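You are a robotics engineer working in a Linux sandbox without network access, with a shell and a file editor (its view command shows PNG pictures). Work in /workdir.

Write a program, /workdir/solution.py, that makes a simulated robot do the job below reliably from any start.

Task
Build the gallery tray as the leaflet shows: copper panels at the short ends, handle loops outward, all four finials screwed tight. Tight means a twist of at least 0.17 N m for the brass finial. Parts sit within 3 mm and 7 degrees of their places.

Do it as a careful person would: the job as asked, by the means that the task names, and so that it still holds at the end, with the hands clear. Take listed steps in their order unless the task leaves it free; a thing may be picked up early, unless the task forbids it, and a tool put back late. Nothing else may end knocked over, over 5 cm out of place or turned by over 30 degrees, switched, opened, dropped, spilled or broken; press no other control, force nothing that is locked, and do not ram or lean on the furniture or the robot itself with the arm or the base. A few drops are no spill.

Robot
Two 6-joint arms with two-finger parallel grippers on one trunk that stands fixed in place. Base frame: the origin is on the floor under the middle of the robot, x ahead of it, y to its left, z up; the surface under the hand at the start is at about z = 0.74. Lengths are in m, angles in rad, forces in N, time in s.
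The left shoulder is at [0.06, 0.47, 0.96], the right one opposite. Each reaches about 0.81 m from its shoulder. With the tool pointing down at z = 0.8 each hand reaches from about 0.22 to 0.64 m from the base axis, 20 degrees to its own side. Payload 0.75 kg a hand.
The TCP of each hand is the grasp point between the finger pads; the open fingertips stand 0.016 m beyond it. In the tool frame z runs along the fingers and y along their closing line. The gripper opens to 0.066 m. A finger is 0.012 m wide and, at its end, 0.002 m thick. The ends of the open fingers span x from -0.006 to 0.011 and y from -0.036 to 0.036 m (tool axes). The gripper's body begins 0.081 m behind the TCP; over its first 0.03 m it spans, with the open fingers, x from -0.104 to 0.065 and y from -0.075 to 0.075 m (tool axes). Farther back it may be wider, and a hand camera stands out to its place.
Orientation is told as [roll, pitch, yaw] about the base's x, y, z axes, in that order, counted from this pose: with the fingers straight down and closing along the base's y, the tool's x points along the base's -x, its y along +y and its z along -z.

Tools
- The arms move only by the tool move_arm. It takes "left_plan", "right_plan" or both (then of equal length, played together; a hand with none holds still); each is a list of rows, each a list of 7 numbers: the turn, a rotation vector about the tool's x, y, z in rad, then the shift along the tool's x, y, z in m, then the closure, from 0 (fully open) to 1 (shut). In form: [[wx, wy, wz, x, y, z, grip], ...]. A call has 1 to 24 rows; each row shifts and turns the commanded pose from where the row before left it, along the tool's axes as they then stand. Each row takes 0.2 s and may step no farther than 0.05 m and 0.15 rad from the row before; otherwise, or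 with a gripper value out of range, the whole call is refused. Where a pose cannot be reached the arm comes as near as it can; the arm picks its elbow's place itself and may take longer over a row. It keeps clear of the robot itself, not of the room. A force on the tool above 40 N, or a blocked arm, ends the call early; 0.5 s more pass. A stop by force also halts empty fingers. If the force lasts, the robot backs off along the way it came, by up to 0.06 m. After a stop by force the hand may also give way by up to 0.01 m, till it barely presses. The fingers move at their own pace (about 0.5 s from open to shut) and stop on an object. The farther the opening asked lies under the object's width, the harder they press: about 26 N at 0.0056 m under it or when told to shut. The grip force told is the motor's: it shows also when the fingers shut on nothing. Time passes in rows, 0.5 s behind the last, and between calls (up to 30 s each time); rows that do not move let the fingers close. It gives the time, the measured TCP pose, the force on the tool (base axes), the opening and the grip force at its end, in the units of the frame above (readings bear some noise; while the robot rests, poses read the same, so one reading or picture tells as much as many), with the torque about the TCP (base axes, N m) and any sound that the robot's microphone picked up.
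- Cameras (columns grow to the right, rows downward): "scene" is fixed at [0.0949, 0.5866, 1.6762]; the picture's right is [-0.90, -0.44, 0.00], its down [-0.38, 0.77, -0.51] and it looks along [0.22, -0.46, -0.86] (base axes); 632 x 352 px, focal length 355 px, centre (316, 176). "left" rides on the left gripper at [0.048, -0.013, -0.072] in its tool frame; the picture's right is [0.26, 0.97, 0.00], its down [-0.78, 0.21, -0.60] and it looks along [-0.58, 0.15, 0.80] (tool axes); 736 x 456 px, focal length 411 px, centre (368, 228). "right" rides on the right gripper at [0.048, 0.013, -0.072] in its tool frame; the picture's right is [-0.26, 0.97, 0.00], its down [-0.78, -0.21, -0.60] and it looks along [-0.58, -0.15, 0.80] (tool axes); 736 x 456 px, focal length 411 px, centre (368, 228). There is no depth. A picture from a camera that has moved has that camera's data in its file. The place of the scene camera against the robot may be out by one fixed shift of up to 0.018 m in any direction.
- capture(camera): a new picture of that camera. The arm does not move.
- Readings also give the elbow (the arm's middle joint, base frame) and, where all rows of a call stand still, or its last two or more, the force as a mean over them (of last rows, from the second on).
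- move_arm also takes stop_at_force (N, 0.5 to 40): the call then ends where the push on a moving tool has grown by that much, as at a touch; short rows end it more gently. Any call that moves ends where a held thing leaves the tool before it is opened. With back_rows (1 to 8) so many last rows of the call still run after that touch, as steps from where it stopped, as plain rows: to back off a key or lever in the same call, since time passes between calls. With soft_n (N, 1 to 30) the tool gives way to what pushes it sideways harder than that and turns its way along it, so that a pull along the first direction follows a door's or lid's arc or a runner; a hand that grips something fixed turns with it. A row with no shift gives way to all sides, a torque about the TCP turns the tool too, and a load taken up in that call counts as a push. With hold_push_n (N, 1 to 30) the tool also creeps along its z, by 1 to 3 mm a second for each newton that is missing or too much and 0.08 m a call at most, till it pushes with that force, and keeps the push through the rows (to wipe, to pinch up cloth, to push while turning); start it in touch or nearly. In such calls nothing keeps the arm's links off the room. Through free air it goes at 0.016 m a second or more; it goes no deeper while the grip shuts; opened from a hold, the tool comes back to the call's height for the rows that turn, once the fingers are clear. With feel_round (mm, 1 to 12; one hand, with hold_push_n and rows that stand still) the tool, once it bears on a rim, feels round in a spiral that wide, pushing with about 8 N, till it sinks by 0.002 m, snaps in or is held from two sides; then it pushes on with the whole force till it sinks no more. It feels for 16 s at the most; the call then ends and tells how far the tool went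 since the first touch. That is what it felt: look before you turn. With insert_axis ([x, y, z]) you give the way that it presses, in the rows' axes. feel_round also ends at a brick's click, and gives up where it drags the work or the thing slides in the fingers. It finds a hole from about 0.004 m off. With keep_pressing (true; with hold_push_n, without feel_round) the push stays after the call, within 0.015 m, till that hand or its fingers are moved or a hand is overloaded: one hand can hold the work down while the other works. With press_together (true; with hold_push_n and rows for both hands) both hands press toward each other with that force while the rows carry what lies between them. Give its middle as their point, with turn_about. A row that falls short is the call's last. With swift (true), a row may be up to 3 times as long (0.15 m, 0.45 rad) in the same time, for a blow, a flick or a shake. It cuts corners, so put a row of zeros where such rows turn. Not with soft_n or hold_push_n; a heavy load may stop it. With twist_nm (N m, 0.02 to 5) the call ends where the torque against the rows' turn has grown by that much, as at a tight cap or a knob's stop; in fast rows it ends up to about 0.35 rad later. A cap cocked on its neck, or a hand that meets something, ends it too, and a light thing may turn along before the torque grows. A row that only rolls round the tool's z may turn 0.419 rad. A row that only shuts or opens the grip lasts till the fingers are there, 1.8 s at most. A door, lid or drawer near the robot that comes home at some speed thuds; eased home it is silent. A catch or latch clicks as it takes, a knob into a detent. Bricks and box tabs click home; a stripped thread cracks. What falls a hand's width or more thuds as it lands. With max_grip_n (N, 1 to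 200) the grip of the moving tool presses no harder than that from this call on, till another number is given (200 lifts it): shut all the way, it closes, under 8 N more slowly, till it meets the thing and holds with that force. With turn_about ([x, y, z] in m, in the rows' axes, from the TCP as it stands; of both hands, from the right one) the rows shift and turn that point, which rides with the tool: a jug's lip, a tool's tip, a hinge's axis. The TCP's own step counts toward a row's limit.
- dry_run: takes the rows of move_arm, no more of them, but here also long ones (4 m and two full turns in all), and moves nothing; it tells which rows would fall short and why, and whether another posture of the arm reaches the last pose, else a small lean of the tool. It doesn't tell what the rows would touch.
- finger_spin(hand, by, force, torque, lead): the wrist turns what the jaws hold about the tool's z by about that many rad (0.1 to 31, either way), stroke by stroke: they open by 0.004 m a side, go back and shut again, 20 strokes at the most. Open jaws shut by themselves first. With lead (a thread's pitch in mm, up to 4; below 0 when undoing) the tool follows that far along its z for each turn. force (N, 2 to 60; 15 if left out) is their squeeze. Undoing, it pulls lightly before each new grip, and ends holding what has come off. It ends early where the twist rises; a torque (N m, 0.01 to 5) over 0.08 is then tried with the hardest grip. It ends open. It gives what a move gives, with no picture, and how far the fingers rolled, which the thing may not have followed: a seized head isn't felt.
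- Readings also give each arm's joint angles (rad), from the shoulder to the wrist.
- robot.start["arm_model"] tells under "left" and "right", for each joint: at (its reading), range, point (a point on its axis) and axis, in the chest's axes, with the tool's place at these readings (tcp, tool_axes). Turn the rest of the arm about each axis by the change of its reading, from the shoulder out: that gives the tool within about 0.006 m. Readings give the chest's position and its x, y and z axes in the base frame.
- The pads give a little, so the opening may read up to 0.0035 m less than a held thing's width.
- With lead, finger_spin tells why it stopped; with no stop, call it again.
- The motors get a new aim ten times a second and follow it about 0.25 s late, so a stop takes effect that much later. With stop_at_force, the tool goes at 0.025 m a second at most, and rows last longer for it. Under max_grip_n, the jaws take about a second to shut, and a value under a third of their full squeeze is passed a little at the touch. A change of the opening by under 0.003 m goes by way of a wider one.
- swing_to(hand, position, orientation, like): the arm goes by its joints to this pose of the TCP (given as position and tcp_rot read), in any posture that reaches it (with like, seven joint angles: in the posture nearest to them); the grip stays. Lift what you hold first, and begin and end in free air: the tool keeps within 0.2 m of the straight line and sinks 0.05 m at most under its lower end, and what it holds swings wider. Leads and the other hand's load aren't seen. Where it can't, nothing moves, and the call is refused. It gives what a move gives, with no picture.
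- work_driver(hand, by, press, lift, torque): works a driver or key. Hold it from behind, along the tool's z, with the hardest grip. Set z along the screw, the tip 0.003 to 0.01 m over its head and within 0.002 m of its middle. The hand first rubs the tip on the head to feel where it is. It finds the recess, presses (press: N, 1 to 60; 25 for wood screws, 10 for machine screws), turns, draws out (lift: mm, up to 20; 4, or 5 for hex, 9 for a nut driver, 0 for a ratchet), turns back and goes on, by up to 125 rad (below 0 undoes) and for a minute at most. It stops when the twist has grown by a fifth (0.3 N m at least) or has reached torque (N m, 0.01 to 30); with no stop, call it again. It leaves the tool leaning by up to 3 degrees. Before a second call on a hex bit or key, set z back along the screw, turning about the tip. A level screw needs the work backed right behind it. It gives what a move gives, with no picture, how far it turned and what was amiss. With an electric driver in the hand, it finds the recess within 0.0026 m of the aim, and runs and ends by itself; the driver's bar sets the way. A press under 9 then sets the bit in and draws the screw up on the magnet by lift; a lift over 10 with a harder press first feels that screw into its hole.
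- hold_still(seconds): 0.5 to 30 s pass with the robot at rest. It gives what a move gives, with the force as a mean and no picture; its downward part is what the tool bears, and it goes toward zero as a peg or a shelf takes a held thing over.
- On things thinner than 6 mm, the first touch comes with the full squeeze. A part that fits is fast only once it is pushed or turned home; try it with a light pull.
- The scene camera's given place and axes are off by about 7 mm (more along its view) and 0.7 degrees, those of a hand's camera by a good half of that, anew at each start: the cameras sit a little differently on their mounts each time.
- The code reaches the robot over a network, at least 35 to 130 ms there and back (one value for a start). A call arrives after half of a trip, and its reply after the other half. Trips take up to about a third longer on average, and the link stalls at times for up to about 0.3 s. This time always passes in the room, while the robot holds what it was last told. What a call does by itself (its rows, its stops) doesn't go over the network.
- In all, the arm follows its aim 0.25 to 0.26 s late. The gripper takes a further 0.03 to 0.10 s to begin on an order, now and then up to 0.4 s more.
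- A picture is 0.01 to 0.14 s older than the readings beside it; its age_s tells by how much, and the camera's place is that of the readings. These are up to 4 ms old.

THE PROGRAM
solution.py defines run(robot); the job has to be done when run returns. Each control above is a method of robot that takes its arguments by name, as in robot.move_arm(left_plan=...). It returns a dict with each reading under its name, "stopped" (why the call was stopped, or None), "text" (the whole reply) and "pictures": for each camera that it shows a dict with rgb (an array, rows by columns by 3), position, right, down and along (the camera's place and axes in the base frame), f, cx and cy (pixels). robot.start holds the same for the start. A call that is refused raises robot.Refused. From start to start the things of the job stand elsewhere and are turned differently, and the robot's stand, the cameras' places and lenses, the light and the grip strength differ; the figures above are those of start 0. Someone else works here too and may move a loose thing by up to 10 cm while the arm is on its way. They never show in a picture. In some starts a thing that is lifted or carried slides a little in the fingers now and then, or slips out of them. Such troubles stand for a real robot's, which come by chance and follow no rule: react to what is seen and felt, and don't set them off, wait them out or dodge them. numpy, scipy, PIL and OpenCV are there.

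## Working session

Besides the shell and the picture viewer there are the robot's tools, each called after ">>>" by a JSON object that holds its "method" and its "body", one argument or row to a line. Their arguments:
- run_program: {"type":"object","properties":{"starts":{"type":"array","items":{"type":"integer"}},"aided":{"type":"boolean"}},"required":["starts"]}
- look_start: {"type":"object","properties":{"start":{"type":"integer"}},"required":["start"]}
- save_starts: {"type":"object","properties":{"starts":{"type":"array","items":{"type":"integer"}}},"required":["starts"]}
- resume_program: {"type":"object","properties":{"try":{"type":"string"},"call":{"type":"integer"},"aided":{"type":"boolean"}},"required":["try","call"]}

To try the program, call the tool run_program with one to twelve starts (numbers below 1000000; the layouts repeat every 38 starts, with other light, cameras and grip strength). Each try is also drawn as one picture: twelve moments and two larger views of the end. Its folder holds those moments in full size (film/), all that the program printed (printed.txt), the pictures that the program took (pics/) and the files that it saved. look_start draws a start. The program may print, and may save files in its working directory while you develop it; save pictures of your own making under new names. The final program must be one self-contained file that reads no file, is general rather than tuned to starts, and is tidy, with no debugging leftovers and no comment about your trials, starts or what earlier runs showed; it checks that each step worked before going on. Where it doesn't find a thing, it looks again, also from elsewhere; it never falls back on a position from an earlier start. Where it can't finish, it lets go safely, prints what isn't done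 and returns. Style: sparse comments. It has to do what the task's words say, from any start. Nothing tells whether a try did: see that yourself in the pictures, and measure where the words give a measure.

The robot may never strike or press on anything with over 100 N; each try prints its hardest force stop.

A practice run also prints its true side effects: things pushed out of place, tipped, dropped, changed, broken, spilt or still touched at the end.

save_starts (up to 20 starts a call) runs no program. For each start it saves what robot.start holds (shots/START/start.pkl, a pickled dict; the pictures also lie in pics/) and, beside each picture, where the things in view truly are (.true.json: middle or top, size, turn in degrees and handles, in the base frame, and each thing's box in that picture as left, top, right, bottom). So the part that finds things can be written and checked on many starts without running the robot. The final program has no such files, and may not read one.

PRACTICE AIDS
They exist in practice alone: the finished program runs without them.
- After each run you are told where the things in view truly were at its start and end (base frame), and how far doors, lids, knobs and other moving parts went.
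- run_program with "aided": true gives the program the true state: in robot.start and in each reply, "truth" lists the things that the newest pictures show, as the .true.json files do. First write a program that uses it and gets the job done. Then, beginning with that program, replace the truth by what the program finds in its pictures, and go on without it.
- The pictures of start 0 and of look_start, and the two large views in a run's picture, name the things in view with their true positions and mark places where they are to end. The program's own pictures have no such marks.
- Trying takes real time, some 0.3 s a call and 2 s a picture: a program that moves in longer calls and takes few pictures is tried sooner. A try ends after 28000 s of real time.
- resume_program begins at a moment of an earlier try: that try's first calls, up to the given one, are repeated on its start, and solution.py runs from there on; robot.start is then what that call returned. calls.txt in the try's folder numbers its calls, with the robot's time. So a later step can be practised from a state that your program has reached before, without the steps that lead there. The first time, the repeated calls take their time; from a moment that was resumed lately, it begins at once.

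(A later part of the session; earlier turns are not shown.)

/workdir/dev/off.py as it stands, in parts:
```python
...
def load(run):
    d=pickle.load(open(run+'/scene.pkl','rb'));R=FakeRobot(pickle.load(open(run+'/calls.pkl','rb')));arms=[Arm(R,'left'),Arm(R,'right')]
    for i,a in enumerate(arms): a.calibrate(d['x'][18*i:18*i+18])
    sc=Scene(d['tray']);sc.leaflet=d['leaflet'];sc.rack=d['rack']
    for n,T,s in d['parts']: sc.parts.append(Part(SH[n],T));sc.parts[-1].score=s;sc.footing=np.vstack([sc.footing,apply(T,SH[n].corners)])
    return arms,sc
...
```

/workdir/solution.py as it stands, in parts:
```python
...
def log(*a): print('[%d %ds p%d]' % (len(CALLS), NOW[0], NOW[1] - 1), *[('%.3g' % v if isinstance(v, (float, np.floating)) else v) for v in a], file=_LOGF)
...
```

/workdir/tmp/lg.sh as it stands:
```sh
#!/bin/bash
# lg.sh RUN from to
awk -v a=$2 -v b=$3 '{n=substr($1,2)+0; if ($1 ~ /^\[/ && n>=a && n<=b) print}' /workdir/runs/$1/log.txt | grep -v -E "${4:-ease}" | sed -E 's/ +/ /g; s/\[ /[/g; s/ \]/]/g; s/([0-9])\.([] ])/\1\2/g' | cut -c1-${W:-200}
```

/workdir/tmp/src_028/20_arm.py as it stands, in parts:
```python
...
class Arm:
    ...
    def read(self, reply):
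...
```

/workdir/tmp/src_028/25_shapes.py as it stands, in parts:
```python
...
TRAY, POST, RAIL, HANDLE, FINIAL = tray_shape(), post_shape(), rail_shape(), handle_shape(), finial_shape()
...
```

>>> {"method": "run_program", "body": {
  "starts": [1140,1143,1145,1149,1150,1154,1157,1160,1163,1167,1171,1176],
  "aided": true
}}

```text
start 1140: the program ran to its end; ended at 1947 s after 1123 calls; force stops 0; side effects: none; picture: runs/028_start1140/film.png
truly, at the start (base frame, m): oblong tray middle [0.436, 0.055, 0.777], turned 93.0 degrees; grooved post middle [0.286, 0.37, 0.76], turned -118.0 degrees; grooved post middle [0.399, 0.339, 0.76], turned -22.0 degrees; grooved post middle [0.605, 0.304, 0.76], turned -97.0 degrees; grooved post middle [0.28, 0.508, 0.76], turned 172.0 degrees; grooved post middle [0.549, 0.269, 0.76], turned 44.0 degrees; grooved post middle [0.356, 0.259, 0.76], turned 82.0 degrees; brass panel middle [0.501, 0.503, 0.772], turned -3.0 degrees; brass panel middle [0.497, 0.431, 0.772], turned -3.0 degrees; brass panel middle [0.495, 0.395, 0.772], turned -3.0 degrees; brass panel middle [0.491, 0.324, 0.772], turned -3.0 degrees; copper panel middle [0.499, 0.467, 0.772], turned -3.0 degrees; copper panel middle [0.493, 0.36, 0.772], turned -3.0 degrees; wooden rail middle [0.581, 0.008, 0.744], turned -93.0 degrees; loop handle middle [0.373, -0.195, 0.752], turned 161.0 degrees; loop handle middle [0.333, -0.371, 0.752], turned -107.0 degrees
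truly, at the end (base frame, m): oblong tray middle [0.374, 0.053, 0.777], turned 93.0 degrees; grooved post middle [0.443, -0.069, 0.77], turned -177.0 degrees; grooved post middle [0.318, -0.076, 0.77], turned -177.0 degrees; grooved post middle [0.437, 0.055, 0.77], turned 3.0 degrees; grooved post middle [0.312, 0.05, 0.77], turned 93.0 degrees; brass panel middle [0.309, 0.112, 0.77], turned -88.0 degrees; brass panel middle [0.435, 0.117, 0.77], turned -87.0 degrees; brass panel middle [0.522, 0.131, 0.741], turned 57.0 degrees; brass panel middle [0.316, -0.013, 0.77], turned -87.0 degrees; copper panel middle [0.499, 0.467, 0.772], turned -3.0 degrees; wooden rail middle [0.26, -0.014, 0.744], turned -90.0 degrees; wooden rail middle [0.514, 0.096, 0.747], turned -85.0 degrees; loop handle middle [0.373, -0.195, 0.752], turned 161.0 degrees; loop handle middle [0.333, -0.371, 0.752], turned -107.0 degrees; brass finial middle [0.502, -0.26, 0.754], turned -52.0 degrees; brass finial middle [0.495, -0.328, 0.754], turned -50.0 degrees
Stopped: a brass panel could not be found (last trouble: a rail is not where it should be). Not done: 1 x brass panel, 2 x copper panel, 2 x rail, 2 x handle, 4 x finial

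start 1143: the program ran to its end; ended at 3606 s after 1929 calls; force stops 0; side effects: none; picture: runs/028_start1143/film.png
truly, at the start (base frame, m): oblong tray middle [0.362, 0.023, 0.777], turned -96.0 degrees; grooved post middle [0.389, 0.212, 0.76], turned 123.0 degrees; grooved post middle [0.455, 0.236, 0.76], turned -144.0 degrees; grooved post middle [0.334, 0.344, 0.76], turned -171.0 degrees; grooved post middle [0.462, 0.558, 0.76], turned -79.0 degrees; grooved post middle [0.198, 0.442, 0.76], turned 142.0 degrees; grooved post middle [0.335, 0.46, 0.76], turned 116.0 degrees; brass panel middle [0.491, 0.467, 0.772], turned -16.0 degrees; brass panel middle [0.472, 0.398, 0.772], turned -16.0 degrees; brass panel middle [0.462, 0.363, 0.772], turned -16.0 degrees; brass panel middle [0.443, 0.294, 0.772], turned -16.0 degrees; copper panel middle [0.481, 0.432, 0.772], turned -16.0 degrees; copper panel middle [0.452, 0.328, 0.772], turned -16.0 degrees; wooden rail middle [0.207, 0.053, 0.744], turned -89.0 degrees; wooden rail middle [0.509, -0.078, 0.744], turned 94.0 degrees; loop handle middle [0.257, -0.184, 0.752], turned -87.0 degrees
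truly, at the end (base frame, m): oblong tray middle [0.399, 0.016, 0.777], turned -98.0 degrees; grooved post middle [0.46, 0.007, 0.77], turned 82.0 degrees; grooved post middle [0.479, 0.13, 0.77], turned -99.0 degrees; brass panel middle [0.469, 0.069, 0.77], turned -98.0 degrees; brass panel middle [0.451, -0.055, 0.77], turned 82.0 degrees; copper panel middle [0.416, 0.139, 0.77], turned -8.0 degrees; wooden rail middle [0.337, 0.026, 0.794], turned -98.0 degrees; wooden rail middle [0.461, 0.007, 0.794], turned 82.0 degrees; loop handle middle [0.378, -0.127, 0.802], turned -98.0 degrees; loop handle middle [0.407, -0.408, 0.747], turned 168.0 degrees; brass finial middle [0.445, -0.27, 0.754], turned -135.0 degrees; brass finial middle [0.412, -0.349, 0.754], turned -102.0 degrees; brass finial middle [0.575, -0.264, 0.754], turned -36.0 degrees; brass finial middle [0.581, -0.198, 0.754], turned 101.0 degrees; panel rack middle [0.467, 0.38, 0.751], turned -106.0 degrees
Stopped: a handle could not be found (last trouble: stopped in row 5 (right hand): the held thing left the tool; the commanded pose is now the measured one). Not done: 2 x handle, 4 x finial

start 1145: the program ran to its end; ended at 4100 s after 2438 calls; force stops 0; side effects: none; picture: runs/028_start1145/film.png
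truly, at the start (base frame, m): oblong tray middle [0.483, 0.002, 0.777], turned 92.0 degrees; grooved post middle [0.448, 0.341, 0.76], turned 137.0 degrees; grooved post middle [0.387, 0.219, 0.76], turned 53.0 degrees; grooved post middle [0.33, 0.36, 0.76], turned 179.0 degrees; grooved post middle [0.426, 0.438, 0.76], turned 173.0 degrees; grooved post middle [0.346, 0.435, 0.76], turned -155.0 degrees; grooved post middle [0.674, 0.389, 0.76], turned -57.0 degrees; brass panel middle [0.54, 0.426, 0.772], turned 16.0 degrees; brass panel middle [0.56, 0.357, 0.772], turned 16.0 degrees; brass panel middle [0.57, 0.323, 0.772], turned 16.0 degrees; brass panel middle [0.59, 0.254, 0.772], turned 16.0 degrees; copper panel middle [0.55, 0.392, 0.772], turned 16.0 degrees; copper panel middle [0.58, 0.288, 0.772], turned 16.0 degrees; wooden rail middle [0.315, 0.021, 0.744], turned 99.0 degrees; wooden rail middle [0.611, 0.032, 0.744], turned -88.0 degrees; loop handle middle [0.46, -0.248, 0.752], turned -101.0 degrees
truly, at the end (base frame, m): oblong tray middle [0.433, -0.024, 0.777], turned 94.0 degrees; grooved post middle [0.487, 0.105, 0.77], turned 94.0 degrees; grooved post middle [0.362, 0.097, 0.77], turned 94.0 degrees; copper panel middle [0.443, -0.147, 0.77], turned 4.0 degrees; copper panel middle [0.425, 0.102, 0.77], turned 4.0 degrees; wooden rail middle [0.37, -0.028, 0.794], turned 94.0 degrees; wooden rail middle [0.496, -0.018, 0.794], turned -86.0 degrees; loop handle middle [0.444, -0.168, 0.802], turned -86.0 degrees; loop handle middle [0.422, 0.12, 0.802], turned 94.0 degrees; brass finial middle [0.505, -0.144, 0.818], turned 51.0 degrees; brass finial middle [0.453, -0.14, 0.818], turned -33.0 degrees; brass finial middle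 [0.486, 0.106, 0.818], turned 144.0 degrees; brass finial middle [0.38, -0.153, 0.818], turned 115.0 degrees; panel rack middle [0.564, 0.341, 0.751], turned -74.0 degrees
Stopped: a finial could not be found. Not done: 1 x finial

start 1149: the program ran to its end; ended at 1927 s after 955 calls; force stops 0; side effects: none; picture: runs/028_start1149/film.png
truly, at the start (base frame, m): oblong tray middle [0.364, 0.02, 0.777], turned -94.0 degrees; grooved post middle [0.55, 0.119, 0.76], turned 158.0 degrees; grooved post middle [0.425, 0.225, 0.76], turned -50.0 degrees; grooved post middle [0.295, 0.203, 0.76], turned -1.0 degrees; grooved post middle [0.308, 0.541, 0.76], turned 103.0 degrees; grooved post middle [0.545, 0.262, 0.76], turned 71.0 degrees; grooved post middle [0.305, 0.312, 0.76], turned 88.0 degrees; brass panel middle [0.405, 0.468, 0.772], turned 9.0 degrees; brass panel middle [0.417, 0.396, 0.772], turned 9.0 degrees; brass panel middle [0.422, 0.361, 0.772], turned 9.0 degrees; brass panel middle [0.434, 0.29, 0.772], turned 9.0 degrees; copper panel middle [0.411, 0.432, 0.772], turned 9.0 degrees; copper panel middle [0.428, 0.325, 0.772], turned 9.0 degrees; wooden rail middle [0.489, 0.029, 0.744], turned -89.0 degrees; loop handle middle [0.29, -0.191, 0.752], turned -99.0 degrees; loop handle middle [0.243, -0.346, 0.752], turned -157.0 degrees
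truly, at the end (base frame, m): oblong tray middle [0.364, 0.02, 0.777], turned -94.0 degrees; grooved post middle [0.426, 0.016, 0.77], turned -4.0 degrees; grooved post middle [0.311, 0.149, 0.77], turned -5.0 degrees; brass panel middle [0.405, 0.468, 0.772], turned 9.0 degrees; brass panel middle [0.417, 0.396, 0.772], turned 9.0 degrees; brass panel middle [0.422, 0.361, 0.772], turned 9.0 degrees; copper panel middle [0.411, 0.432, 0.772], turned 9.0 degrees; wooden rail middle [0.489, 0.029, 0.744], turned -89.0 degrees; loop handle middle [0.29, -0.191, 0.752], turned -99.0 degrees; loop handle middle [0.243, -0.346, 0.752], turned -157.0 degrees; brass finial middle [0.471, -0.28, 0.754], turned 0.0 degrees; brass finial middle [0.443, -0.37, 0.754], turned -101.0 degrees; brass finial middle [0.422, -0.192, 0.754], turned -124.0 degrees; brass finial middle [0.412, -0.273, 0.754], turned 1.0 degrees; panel rack middle [0.419, 0.379, 0.751], turned -81.0 degrees
Stopped: a post could not be found. Not done: 2 x post, 4 x brass panel, 2 x copper panel, 2 x rail, 2 x handle, 4 x finial

start 1150: the program ran to its end; ended at 1385 s after 831 calls; force stops 0; side effects: none; picture: runs/028_start1150/film.png
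truly, at the start (base frame, m): oblong tray middle [0.449, -0.063, 0.777], turned -91.0 degrees; grooved post middle [0.468, 0.161, 0.76], turned 20.0 degrees; grooved post middle [0.422, 0.143, 0.76], turned 11.0 degrees; grooved post middle [0.37, 0.196, 0.76], turned -100.0 degrees; grooved post middle [0.307, 0.137, 0.76], turned -76.0 degrees; grooved post middle [0.34, 0.297, 0.76], turned -89.0 degrees; grooved post middle [0.682, 0.367, 0.76], turned 144.0 degrees; brass panel middle [0.516, 0.403, 0.772], turned 5.0 degrees; brass panel middle [0.522, 0.331, 0.772], turned 5.0 degrees; brass panel middle [0.525, 0.295, 0.772], turned 5.0 degrees; brass panel middle [0.531, 0.223, 0.772], turned 5.0 degrees; copper panel middle [0.519, 0.367, 0.772], turned 5.0 degrees; copper panel middle [0.528, 0.259, 0.772], turned 5.0 degrees; wooden rail middle [0.317, -0.071, 0.744], turned -89.0 degrees; wooden rail middle [0.597, 0.033, 0.744], turned -94.0 degrees; loop handle middle [0.374, -0.305, 0.752], turned 106.0 degrees
truly, at the end (base frame, m): oblong tray middle [0.448, -0.062, 0.777], turned -91.0 degrees; grooved post middle [0.513, 0.062, 0.77], turned 88.0 degrees; grooved post middle [0.387, 0.064, 0.77], turned -2.0 degrees; grooved post middle [0.508, -0.188, 0.77], turned 89.0 degrees; grooved post middle [0.383, -0.186, 0.77], turned 90.0 degrees; grooved post middle [0.511, -0.063, 0.77], turned 89.0 degrees; grooved post middle [0.385, -0.061, 0.77], turned 89.0 degrees; brass panel middle [0.353, 0.127, 0.746], turned -116.0 degrees; brass panel middle [0.488, 0.173, 0.741], turned -40.0 degrees; brass panel middle [0.502, 0.124, 0.748], turned -44.0 degrees; brass panel middle [0.384, -0.124, 0.77], turned -91.0 degrees; copper panel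 middle [0.519, 0.367, 0.772], turned 5.0 degrees; copper panel middle [0.528, 0.259, 0.772], turned 5.0 degrees; wooden rail middle [0.31, 0.017, 0.744], turned -89.0 degrees; wooden rail middle [0.597, 0.033, 0.744], turned -94.0 degrees; loop handle middle [0.374, -0.305, 0.752], turned 106.0 degrees
Stopped: a brass panel could not be found (last trouble: dev drop). Not done: 3 x brass panel, 2 x copper panel, 2 x rail, 2 x handle, 4 x finial

start 1154: the program ran to its end; ended at 1811 s after 1098 calls; force stops 0; side effects: none; picture: runs/028_start1154/film.png
truly, at the start (base frame, m): oblong tray middle [0.378, -0.063, 0.777], turned -87.0 degrees; grooved post middle [0.529, 0.364, 0.76], turned -125.0 degrees; grooved post middle [0.24, 0.33, 0.76], turned -123.0 degrees; grooved post middle [0.34, 0.126, 0.76], turned -47.0 degrees; grooved post middle [0.63, 0.23, 0.76], turned -166.0 degrees; grooved post middle [0.21, 0.159, 0.76], turned -40.0 degrees; grooved post middle [0.246, 0.406, 0.76], turned 176.0 degrees; brass panel middle [0.413, 0.369, 0.772], turned -10.0 degrees; brass panel middle [0.4, 0.298, 0.772], turned -10.0 degrees; brass panel middle [0.393, 0.263, 0.772], turned -10.0 degrees; brass panel middle [0.38, 0.192, 0.772], turned -10.0 degrees; copper panel middle [0.406, 0.334, 0.772], turned -10.0 degrees; copper panel middle [0.387, 0.228, 0.772], turned -10.0 degrees; wooden rail middle [0.226, -0.045, 0.744], turned -102.0 degrees; wooden rail middle [0.532, 0.044, 0.744], turned 90.0 degrees; loop handle middle [0.286, -0.286, 0.752], turned 89.0 degrees
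truly, at the end (base frame, m): oblong tray middle [0.401, -0.038, 0.777], turned -81.0 degrees; grooved post middle [0.339, -0.048, 0.77], turned -171.0 degrees; grooved post middle [0.482, -0.151, 0.77], turned -170.0 degrees; grooved post middle [0.359, -0.171, 0.77], turned 99.0 degrees; grooved post middle [0.462, -0.028, 0.77], turned 9.0 degrees; grooved post middle [0.319, 0.075, 0.77], turned 99.0 degrees; brass panel middle [0.348, -0.11, 0.77], turned 99.0 degrees; brass panel middle [0.452, 0.034, 0.77], turned -81.0 degrees; brass panel middle [0.328, 0.013, 0.77], turned 99.0 degrees; brass panel middle [0.472, -0.089, 0.77], turned 99.0 degrees; copper panel middle [0.38, 0.085, 0.77], turned 10.0 degrees; copper panel middle [0.42, -0.161, 0.77], turned -171.0 degrees; wooden rail middle [0.339, -0.047, 0.794], turned -81.0 degrees; wooden rail middle [0.463, -0.028, 0.794], turned 99.0 degrees; loop handle middle [0.338, -0.243, 0.752], turned -112.0 degrees; loop handle middle [0.424, -0.182, 0.802], turned -81.0 degrees
Stopped: a handle could not be fitted (last trouble: dev drop). Not done: 1 x handle, 4 x finial

start 1157: the program ran to its end; ended at 2838 s after 1803 calls; force stops 1, the hardest at 58 N; side effects: none; picture: runs/028_start1157/film.png
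truly, at the start (base frame, m): oblong tray middle [0.385, 0.106, 0.777], turned -90.0 degrees; grooved post middle [0.333, 0.555, 0.76], turned -49.0 degrees; grooved post middle [0.305, 0.623, 0.76], turned -1.0 degrees; grooved post middle [0.22, 0.44, 0.76], turned -62.0 degrees; grooved post middle [0.506, 0.387, 0.76], turned -5.0 degrees; grooved post middle [0.491, 0.306, 0.76], turned 139.0 degrees; grooved post middle [0.472, 0.575, 0.76], turned 29.0 degrees; brass panel middle [0.413, 0.474, 0.772], turned -28.0 degrees; brass panel middle [0.379, 0.41, 0.772], turned -28.0 degrees; brass panel middle [0.363, 0.378, 0.772], turned -28.0 degrees; brass panel middle [0.329, 0.314, 0.772], turned -28.0 degrees; copper panel middle [0.396, 0.442, 0.772], turned -28.0 degrees; copper panel middle [0.346, 0.346, 0.772], turned -28.0 degrees; wooden rail middle [0.229, 0.167, 0.744], turned -83.0 degrees; wooden rail middle [0.522, 0.064, 0.744], turned -98.0 degrees; loop handle middle [0.258, -0.126, 0.752], turned -87.0 degrees
truly, at the end (base frame, m): oblong tray middle [0.336, 0.103, 0.777], turned -91.0 degrees; grooved post middle [0.396, -0.023, 0.77], turned -91.0 degrees; grooved post middle [0.271, -0.021, 0.77], turned -91.0 degrees; copper panel middle [0.334, -0.022, 0.77], turned 179.0 degrees; copper panel middle [0.34, 0.228, 0.77], turned -1.0 degrees; wooden rail middle [0.273, 0.104, 0.794], turned -91.0 degrees; wooden rail middle [0.399, 0.102, 0.794], turned 89.0 degrees; loop handle middle [0.334, -0.041, 0.802], turned -91.0 degrees; loop handle middle [0.34, 0.247, 0.802], turned 89.0 degrees; brass finial middle [0.396, -0.023, 0.818], turned -43.0 degrees; brass finial middle [0.401, 0.227, 0.818], turned 34.0 degrees; brass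 finial middle [0.326, -0.014, 0.818], turned 41.0 degrees; brass finial middle [0.271, -0.021, 0.818], turned -116.0 degrees; panel rack middle [0.371, 0.394, 0.751], turned -118.0 degrees
Stopped: a finial could not be found. Not done: 1 x finial

start 1160: the program ran to its end; ended at 2676 s after 1658 calls; force stops 0; side effects: none; picture: runs/028_start1160/film.png
truly, at the start (base frame, m): oblong tray middle [0.41, 0.009, 0.777], turned -93.0 degrees; grooved post middle [0.407, 0.273, 0.76], turned 177.0 degrees; grooved post middle [0.321, 0.358, 0.76], turned 7.0 degrees; grooved post middle [0.269, 0.222, 0.76], turned -99.0 degrees; grooved post middle [0.701, 0.379, 0.76], turned -91.0 degrees; grooved post middle [0.592, 0.388, 0.76], turned -12.0 degrees; grooved post middle [0.38, 0.511, 0.76], turned -144.0 degrees; brass panel middle [0.499, 0.376, 0.772], turned 2.0 degrees; brass panel middle [0.501, 0.304, 0.772], turned 2.0 degrees; brass panel middle [0.502, 0.268, 0.772], turned 2.0 degrees; brass panel middle [0.504, 0.196, 0.772], turned 2.0 degrees; copper panel middle [0.5, 0.34, 0.772], turned 2.0 degrees; copper panel middle [0.503, 0.232, 0.772], turned 2.0 degrees; wooden rail middle [0.264, -0.008, 0.744], turned -96.0 degrees; wooden rail middle [0.562, 0.023, 0.744], turned -90.0 degrees; loop handle middle [0.366, -0.204, 0.752], turned -89.0 degrees
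truly, at the end (base frame, m): oblong tray middle [0.408, 0.01, 0.777], turned -93.0 degrees; grooved post middle [0.339, -0.112, 0.77], turned 177.0 degrees; grooved post middle [0.464, -0.118, 0.77], turned -93.0 degrees; copper panel middle [0.402, -0.115, 0.77], turned 177.0 degrees; copper panel middle [0.414, 0.134, 0.77], turned -3.0 degrees; wooden rail middle [0.345, 0.013, 0.794], turned -93.0 degrees; wooden rail middle [0.47, 0.007, 0.794], turned -93.0 degrees; loop handle middle [0.4, -0.134, 0.802], turned -93.0 degrees; loop handle middle [0.415, 0.153, 0.802], turned 87.0 degrees; brass finial middle [0.464, -0.118, 0.818], turned 32.0 degrees; brass finial middle [0.34, -0.112, 0.818], turned 153.0 degrees; panel rack middle [0.501, 0.287, 0.751], turned -88.0 degrees
Stopped: a finial could not be found. Not done: 1 x finial

start 1163: the program ran to its end; ended at 2152 s after 1382 calls; force stops 0; side effects: none; picture: runs/028_start1163/film.png
truly, at the start (base frame, m): oblong tray middle [0.438, -0.064, 0.777], turned -98.0 degrees; grooved post middle [0.376, 0.347, 0.76], turned -163.0 degrees; grooved post middle [0.405, 0.272, 0.76], turned -142.0 degrees; grooved post middle [0.262, 0.412, 0.76], turned 161.0 degrees; grooved post middle [0.602, 0.157, 0.76], turned -48.0 degrees; grooved post middle [0.357, 0.22, 0.76], turned -116.0 degrees; grooved post middle [0.365, 0.132, 0.76], turned -133.0 degrees; brass panel middle [0.499, 0.383, 0.772], turned 10.0 degrees; brass panel middle [0.511, 0.312, 0.772], turned 10.0 degrees; brass panel middle [0.518, 0.277, 0.772], turned 10.0 degrees; brass panel middle [0.53, 0.206, 0.772], turned 10.0 degrees; copper panel middle [0.505, 0.347, 0.772], turned 10.0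 degrees; copper panel middle [0.524, 0.241, 0.772], turned 10.0 degrees; wooden rail middle [0.254, -0.078, 0.744], turned -89.0 degrees; wooden rail middle [0.61, -0.104, 0.744], turned 98.0 degrees; loop handle middle [0.328, -0.298, 0.752], turned -111.0 degrees
truly, at the end (base frame, m): oblong tray middle [0.4, -0.017, 0.777], turned -100.0 degrees; grooved post middle [0.317, -0.13, 0.77], turned 170.0 degrees; grooved post middle [0.36, 0.117, 0.77], turned 175.0 degrees; grooved post middle [0.44, -0.151, 0.77], turned -10.0 degrees; grooved post middle [0.338, -0.007, 0.77], turned -100.0 degrees; grooved post middle [0.483, 0.096, 0.77], turned 75.0 degrees; grooved post middle [0.461, -0.028, 0.77], turned 170.0 degrees; brass panel middle [0.349, 0.054, 0.77], turned -100.0 degrees; brass panel middle [0.328, -0.069, 0.77], turned -100.0 degrees; brass panel middle [0.472, 0.033, 0.77], turned -99.0 degrees; copper panel middle [0.378, -0.14, 0.77], turned -10.0 degrees; copper panel middle [0.422, 0.107, 0.77], turned -10.0 degrees; wooden rail middle [0.338, -0.006, 0.794], turned -100.0 degrees; wooden rail middle [0.461, -0.028, 0.794], turned 80.0 degrees; loop handle middle [0.375, -0.16, 0.802], turned -100.0 degrees; loop handle middle [0.424, 0.126, 0.802], turned 80.0 degrees

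start 1167: the program ran to its end; ended at 2317 s after 1450 calls; force stops 0; side effects: none; picture: runs/028_start1167/film.png
truly, at the start (base frame, m): oblong tray middle [0.369, 0.09, 0.777], turned -91.0 degrees; grooved post middle [0.251, 0.255, 0.76], turned 45.0 degrees; grooved post middle [0.521, 0.241, 0.76], turned 79.0 degrees; grooved post middle [0.264, 0.511, 0.76], turned 143.0 degrees; grooved post middle [0.304, 0.402, 0.76], turned 170.0 degrees; grooved post middle [0.576, 0.366, 0.76], turned -48.0 degrees; grooved post middle [0.312, 0.305, 0.76], turned 102.0 degrees; brass panel middle [0.399, 0.475, 0.772], turned 14.0 degrees; brass panel middle [0.417, 0.405, 0.772], turned 14.0 degrees; brass panel middle [0.425, 0.37, 0.772], turned 14.0 degrees; brass panel middle [0.443, 0.3, 0.772], turned 14.0 degrees; copper panel middle [0.408, 0.44, 0.772], turned 14.0 degrees; copper panel middle [0.434, 0.335, 0.772], turned 14.0 degrees; wooden rail middle [0.235, -0.011, 0.744], turned -94.0 degrees; wooden rail middle [0.51, 0.027, 0.744], turned -93.0 degrees; loop handle middle [0.332, -0.21, 0.752], turned -82.0 degrees
truly, at the end (base frame, m): oblong tray middle [0.389, 0.076, 0.777], turned -95.0 degrees; copper panel middle [0.399, 0.202, 0.77], turned -5.0 degrees; wooden rail middle [0.451, 0.071, 0.794], turned 85.0 degrees; wooden rail middle [0.327, 0.082, 0.794], turned 85.0 degrees; loop handle middle [0.377, -0.066, 0.802], turned -95.0 degrees; loop handle middle [0.401, 0.22, 0.802], turned 85.0 degrees; brass finial middle [0.316, -0.043, 0.818], turned 14.0 degrees; brass finial middle [0.441, -0.054, 0.818], turned -19.0 degrees; brass finial middle [0.462, 0.196, 0.818], turned 127.0 degrees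; panel rack middle [0.421, 0.388, 0.751], turned -76.0 degrees
Stopped: a finial could not be found (last trouble: a finial or its place is out of reach). Not done: 1 x finial

start 1171: the program ran to its end; ended at 2425 s after 1598 calls; force stops 0; side effects: none; picture: runs/028_start1171/film.png
truly, at the start (base frame, m): oblong tray middle [0.37, 0.116, 0.777], turned -86.0 degrees; grooved post middle [0.325, 0.329, 0.76], turned 23.0 degrees; grooved post middle [0.335, 0.398, 0.76], turned 158.0 degrees; grooved post middle [0.541, 0.386, 0.76], turned -5.0 degrees; grooved post middle [0.259, 0.462, 0.76], turned 128.0 degrees; grooved post middle [0.294, 0.573, 0.76], turned -108.0 degrees; grooved post middle [0.235, 0.396, 0.76], turned -148.0 degrees; brass panel middle [0.451, 0.513, 0.772], turned -3.0 degrees; brass panel middle [0.448, 0.441, 0.772], turned -3.0 degrees; brass panel middle [0.446, 0.405, 0.772], turned -3.0 degrees; brass panel middle [0.443, 0.333, 0.772], turned -3.0 degrees; copper panel middle [0.45, 0.477, 0.772], turned -3.0 degrees; copper panel middle [0.445, 0.369, 0.772], turned -3.0 degrees; wooden rail middle [0.213, 0.12, 0.744], turned -97.0 degrees; wooden rail middle [0.539, 0.146, 0.744], turned -107.0 degrees; loop handle middle [0.292, -0.112, 0.752], turned 70.0 degrees
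truly, at the end (base frame, m): oblong tray middle [0.358, 0.087, 0.777], turned -89.0 degrees; grooved post middle [0.296, -0.039, 0.77], turned -2.0 degrees; grooved post middle [0.42, 0.088, 0.77], turned 1.0 degrees; grooved post middle [0.422, -0.038, 0.77], turned 91.0 degrees; copper panel middle [0.357, 0.211, 0.77], turned 1.0 degrees; copper panel middle [0.359, -0.038, 0.77], turned 1.0 degrees; wooden rail middle [0.42, 0.087, 0.794], turned -89.0 degrees; wooden rail middle [0.295, 0.087, 0.794], turned 91.0 degrees; loop handle middle [0.356, 0.231, 0.802], turned 90.0 degrees; loop handle middle [0.359, -0.058, 0.802], turned -89.0 degrees; brass finial middle [0.296, -0.039, 0.818], turned -164.0 degrees; brass finial middle [0.421, -0.037, 0.818], turned 136.0 degrees; brass finial middle [0.374, 0.208, 0.818], turned -128.0 degrees; brass finial middle [0.419, 0.212, 0.818], turned 152.0 degrees; panel rack middle [0.447, 0.424, 0.751], turned -92.0 degrees
Stopped: a finial could not be found. Not done: 1 x finial

start 1176: the program ran to its end; ended at 1945 s after 1212 calls; force stops 0; side effects: none; picture: runs/028_start1176/film.png
truly, at the start (base frame, m): oblong tray middle [0.386, 0.034, 0.777], turned -88.0 degrees; grooved post middle [0.462, 0.502, 0.76], turned -139.0 degrees; grooved post middle [0.343, 0.359, 0.76], turned -180.0 degrees; grooved post middle [0.511, 0.192, 0.76], turned -23.0 degrees; grooved post middle [0.595, 0.495, 0.76], turned -86.0 degrees; grooved post middle [0.283, 0.419, 0.76], turned 3.0 degrees; grooved post middle [0.706, 0.268, 0.76], turned 5.0 degrees; brass panel middle [0.477, 0.429, 0.772], turned 5.0 degrees; brass panel middle [0.482, 0.357, 0.772], turned 5.0 degrees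; brass panel middle [0.485, 0.321, 0.772], turned 5.0 degrees; brass panel middle [0.491, 0.249, 0.772], turned 5.0 degrees; copper panel middle [0.48, 0.393, 0.772], turned 5.0 degrees; copper panel middle [0.488, 0.285, 0.772], turned 5.0 degrees; wooden rail middle [0.256, 0.122, 0.744], turned -91.0 degrees; wooden rail middle [0.597, 0.005, 0.744], turned -89.0 degrees; loop handle middle [0.353, -0.208, 0.752], turned 106.0 degrees
truly, at the end (base frame, m): oblong tray middle [0.376, 0.029, 0.777], turned -92.0 degrees; grooved post middle [0.442, 0.152, 0.77], turned 179.0 degrees; grooved post middle [0.313, 0.031, 0.77], turned 90.0 degrees; grooved post middle [0.438, 0.028, 0.77], turned -89.0 degrees; grooved post middle [0.31, -0.094, 0.77], turned 178.0 degrees; grooved post middle [0.317, 0.156, 0.77], turned -92.0 degrees; grooved post middle [0.435, -0.097, 0.77], turned -92.0 degrees; brass panel middle [0.44, 0.091, 0.77], turned -92.0 degrees; brass panel middle [0.315, 0.094, 0.77], turned 88.0 degrees; brass panel middle [0.312, -0.032, 0.77], turned -92.0 degrees; brass panel middle [0.437, -0.035, 0.77], turned -92.0 degrees; copper panel middle [0.373, -0.095, 0.77], turned -1.0 degrees; copper panel middle [0.379, 0.154, 0.77], turned -2.0 degrees; wooden rail middle [0.313, 0.031, 0.794], turned -92.0 degrees; wooden rail middle [0.438, 0.028, 0.794], turned -92.0 degrees; loop handle middle [0.38, 0.173, 0.802], turned 88.0 degrees
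```

```bash
cd /workdir; cp tmp/final_024.py solution.py; cat > tmp/tr.sh <<'EOF'
for r in /workdir/runs/$1_*; do echo "== ${r##*start} $(grep -E 'TROUBLE|DEVDROP|END|CRASH|NOMOVE' $r/log.txt | grep -v 'dev drop' | sed -E 's/ +/ /g; s/^\[([0-9]+) [^]]*\]/\1/; s/DEVDROP ([a-z]{4})[^[]*\[.*/D:\1/; s/TROUBLE //; s/stopped in row.*held thing left.*/SLIP/; s/; the commanded.*//' | cut -c1-90 | tr '\n' ';' | cut -c1-900)"; done
EOF
bash tmp/tr.sh 028
```

```text
== 1140 117 D:post;141 D:post;343 D:bras;368 D:bras;402 D:rail;801 a rail is not where it should be;1123 END {'brass panel': 1, 'copper panel': 2, 'rail': 2, 'handle': 2, 'finial': 4} 0 (278;
== 1143 173 D:post;221 SLIP;344 D:bras;368 D:bras;665 D:rail;718 D:hand;869 D:hand;996 the handle is not in the fingers;1135 the handle is not in the fingers;1314 the handle does not go in;1322 SLIP;1929 END {'handle': 2, 'finial': 4} 0 (272, 332);
== 1145 208 D:post;436 D:bras;463 D:bras;653 D:copp;771 D:rail;958 D:hand;1007 D:hand;1008 SLIP;1759 D:fini;1785 D:fini;2438 END {'finial': 1} 3 (289, 423);
== 1149 955 END {'post': 2, 'brass panel': 4, 'copper panel': 2, 'rail': 2, 'handle': 2, 'finial':;
== 1150 247 D:post;317 D:post;371 D:bras;464 the brass panel does not go in;523 the brass panel does not go in;586 the brass panel does not go in;650 the brass panel does not go in;662 a brass panel is not where it should be;713 D:bras;831 END {'brass panel': 3, 'copper panel': 2, 'rail': 2, 'handle': 2, 'finial': 4} 0 (278,;
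== 1154 149 D:post;226 D:post;373 D:bras;466 D:bras;490 stopped in row 7 (left hand): the arm was blocked;491 the left arm fell short;492 stopped in row 3 (left hand): the arm was blocked;555 D:copp;675 a rail is not where it should be;704 D:rail;795 D:hand;820 D:hand;999 D:fini;1098 END {'handle': 1, 'finial': 4} 0 (285, 150);
== 1157 246 D:post;311 D:post;365 D:bras;416 D:bras;570 D:copp;619 D:rail;730 D:hand;756 a handle is not where it should be;788 D:hand;1022 D:fini;1125 D:fini;1338 stopped in row 1 (right hand): the force on the tool passed its limit at 58 N (the re;1803 END {'finial': 1} 3 (277, 264);
== 1160 123 D:post;296 D:post;405 D:bras;634 D:rail;712 D:hand;737 D:hand;803 D:fini;981 D:fini;1658 END {'finial': 1} 3 (273, 304);
== 1163 125 D:post;348 D:bras;373 D:bras;575 D:copp;726 D:rail;813 D:hand;836 D:hand;1098 D:fini;1139 D:fini;1382 END {} 4 (271, 145);
== 1167 196 D:post;272 D:post;333 D:bras;398 D:bras;501 D:copp;608 a rail is not where it should be;692 D:rail;785 D:hand;836 D:fini;949 D:fini;1151 NOMOVE finial [360.2 -90.7 750.6];1151 a finial or its place is out of reach;1162 NOMOVE finial [360.2 -90.9 750.5];1162 a finial or its place is out of reach;1450 END {'finial': 1} 3 (274, 204);
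== 1171 174 SLIP;222 the post is not in the fingers;271 D:post;466 D:copp;618 D:rail;668 D:hand;937 D:fini;1045 D:fini;1598 END {'finial': 1} 3 (276, 237);
== 1176 144 D:post;167 D:post;379 D:bras;430 D:copp;594 the rail is not in the fingers;617 D:rail;667 D:hand;691 D:hand;796 D:fini;820 D:fini;1212 END {} 4 (274, 124);
```

```bash
cd /workdir; export OMP_NUM_THREADS=1; bash tmp/lg.sh 028_start1149 0 1000 'ease|tray|part|thread|sink|gap|at grasp|taken|load|seated|guess post$' | awk '!($4=="guess" && $6<18)' | head -50; cat > tmp/h2.py <<'EOF'
exec(open('dev/off.py').read())
arms,sc=load('runs/028_start1149')
for p in sc.parts:
    if p.shape is POST: print(p.middle*1e3,p.score)
EOF
python3 tmp/h2.py
```

```text
[39 69s p17] calibrated 18 31.5 [365.8 20.8 1505] [7.2 -6.2 -3 -10.1 7.1 28.2] [1.6 -7.1 -0.8 8.1 -17 58.3]
[108 167s p49] leaflet None 30 {'post': 3, 'brass panel': 0, 'copper panel': 0, 'rail': 0, 'handle': 0, 'finial': 0}
[113 206s p51] guess post 20.4 [195 -787.7 754.9]
[137 244s p63] guess post 36.6 [449.8 204.8 763.4]
[137 244s p63] INSPECT [449.8 204.8 760]
[148 275s p67] guess post 40.7 [278 -190.5 761.4]
[148 275s p67] INSPECT [278 -190.5 760]
[188 362s p84] guess post 19.3 [364.5 32 769.3]
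[190 365s p85] guess post 34.3 [463 420.8 776]
[190 365s p85] INSPECT [463 420.8 760]
[203 394s p91] MOVE post 0.372 left [425.5 226.3 760.2] [303.2 24.9 749.8] t0 x0 w20/36 
[229 433s p96] MOVE post 0.473 left [305.9 312.8 760] [436.5 141.8 749.9] t-10 x0 w20/36 
[255 471s p101] MOVE post 0.502 left [307.5 542 760] [311.8 150.7 749.4] t-10 x0 w20/36 
[313 561s p121] guess post 32.1 [278.4 -190.5 759.5]
[313 561s p121] INSPECT [278.4 -190.5 760]
[337 615s p131] guess post 27.7 [295 204.3 760]
[337 615s p131] INSPECT [295 204.3 760]
[345 635s p134] found post 147 0.654 [295.4 204.4 760.1] [0 0 10] 
[367 676s p145] MOVE post 0.746 left [295.4 204.4 760.1] [427.2 17 749.8] t10 x0 w20/36 
[398 723s p152] guess post 22.3 [199.2 -794.2 749.8]
[398 723s p152] INSPECT [199.2 -794.2 760]
[428 779s p166] guess post 18.7 [351.5 -147.8 758.2]
[430 782s p167] guess post 25.1 [395.8 176.5 765.9]
[430 782s p167] INSPECT [395.8 176.5 760]
[458 849s p178] guess post 18.9 [418.5 -21.8 772.5]
[463 859s p180] guess post 37.5 [479.9 356.8 771.3]
[463 859s p180] INSPECT [479.9 356.8 760]
[480 896s p188] guess post 27.6 [359.9 48.9 768.5]
[480 896s p188] INSPECT [359.9 48.9 760]
[503 950s p198] guess post 31.2 [485.6 -801.7 758.7]
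[503 950s p198] INSPECT [485.6 -801.7 760]
[515 976s p204] guess post 26.1 [328.7 -236.3 761]
[515 976s p204] INSPECT [328.7 -236.3 760]
[537 1021s p214] guess post 35 [492 -112.3 760.7]
[537 1021s p214] INSPECT [492 -112.3 760]
[550 1053s p219] guess post 33.9 [298.9 -190.1 759.4]
[550 1053s p219] INSPECT [298.9 -190.1 760]
[575 1111s p229] guess post 38.8 [423.6 -5.7 766.9]
[575 1111s p229] INSPECT [423.6 -5.7 760]
[586 1133s p234] guess post 23.5 [330.5 153.8 770.2]
[586 1133s p234] INSPECT [330.5 153.8 760]
[639 1230s p259] guess post 23 [420.9 40.6 786.3]
[639 1230s p259] INSPECT [420.9 40.6 760]
[649 1253s p263] guess post 20.7 [336 259 759.2]
[652 1261s p264] guess post 39.4 [275.1 -177.6 771.4]
[652 1261s p264] INSPECT [275.1 -177.6 760]
[676 1317s p274] guess post 29.2 [278 -185.8 759.8]
[678 1320s p275] guess post 44 [468.1 360 766.3]
[678 1320s p275] INSPECT [468.1 360 760]
[697 1360s p284] guess post 30.5 [449.7 -40.8 769.8]
[305.95 312.77 760.02] 1.5968287461462574
[424.84 226.73 760.07] 1.517108013749815
[307.47 542.   760.04] 1.4427915521504988
```

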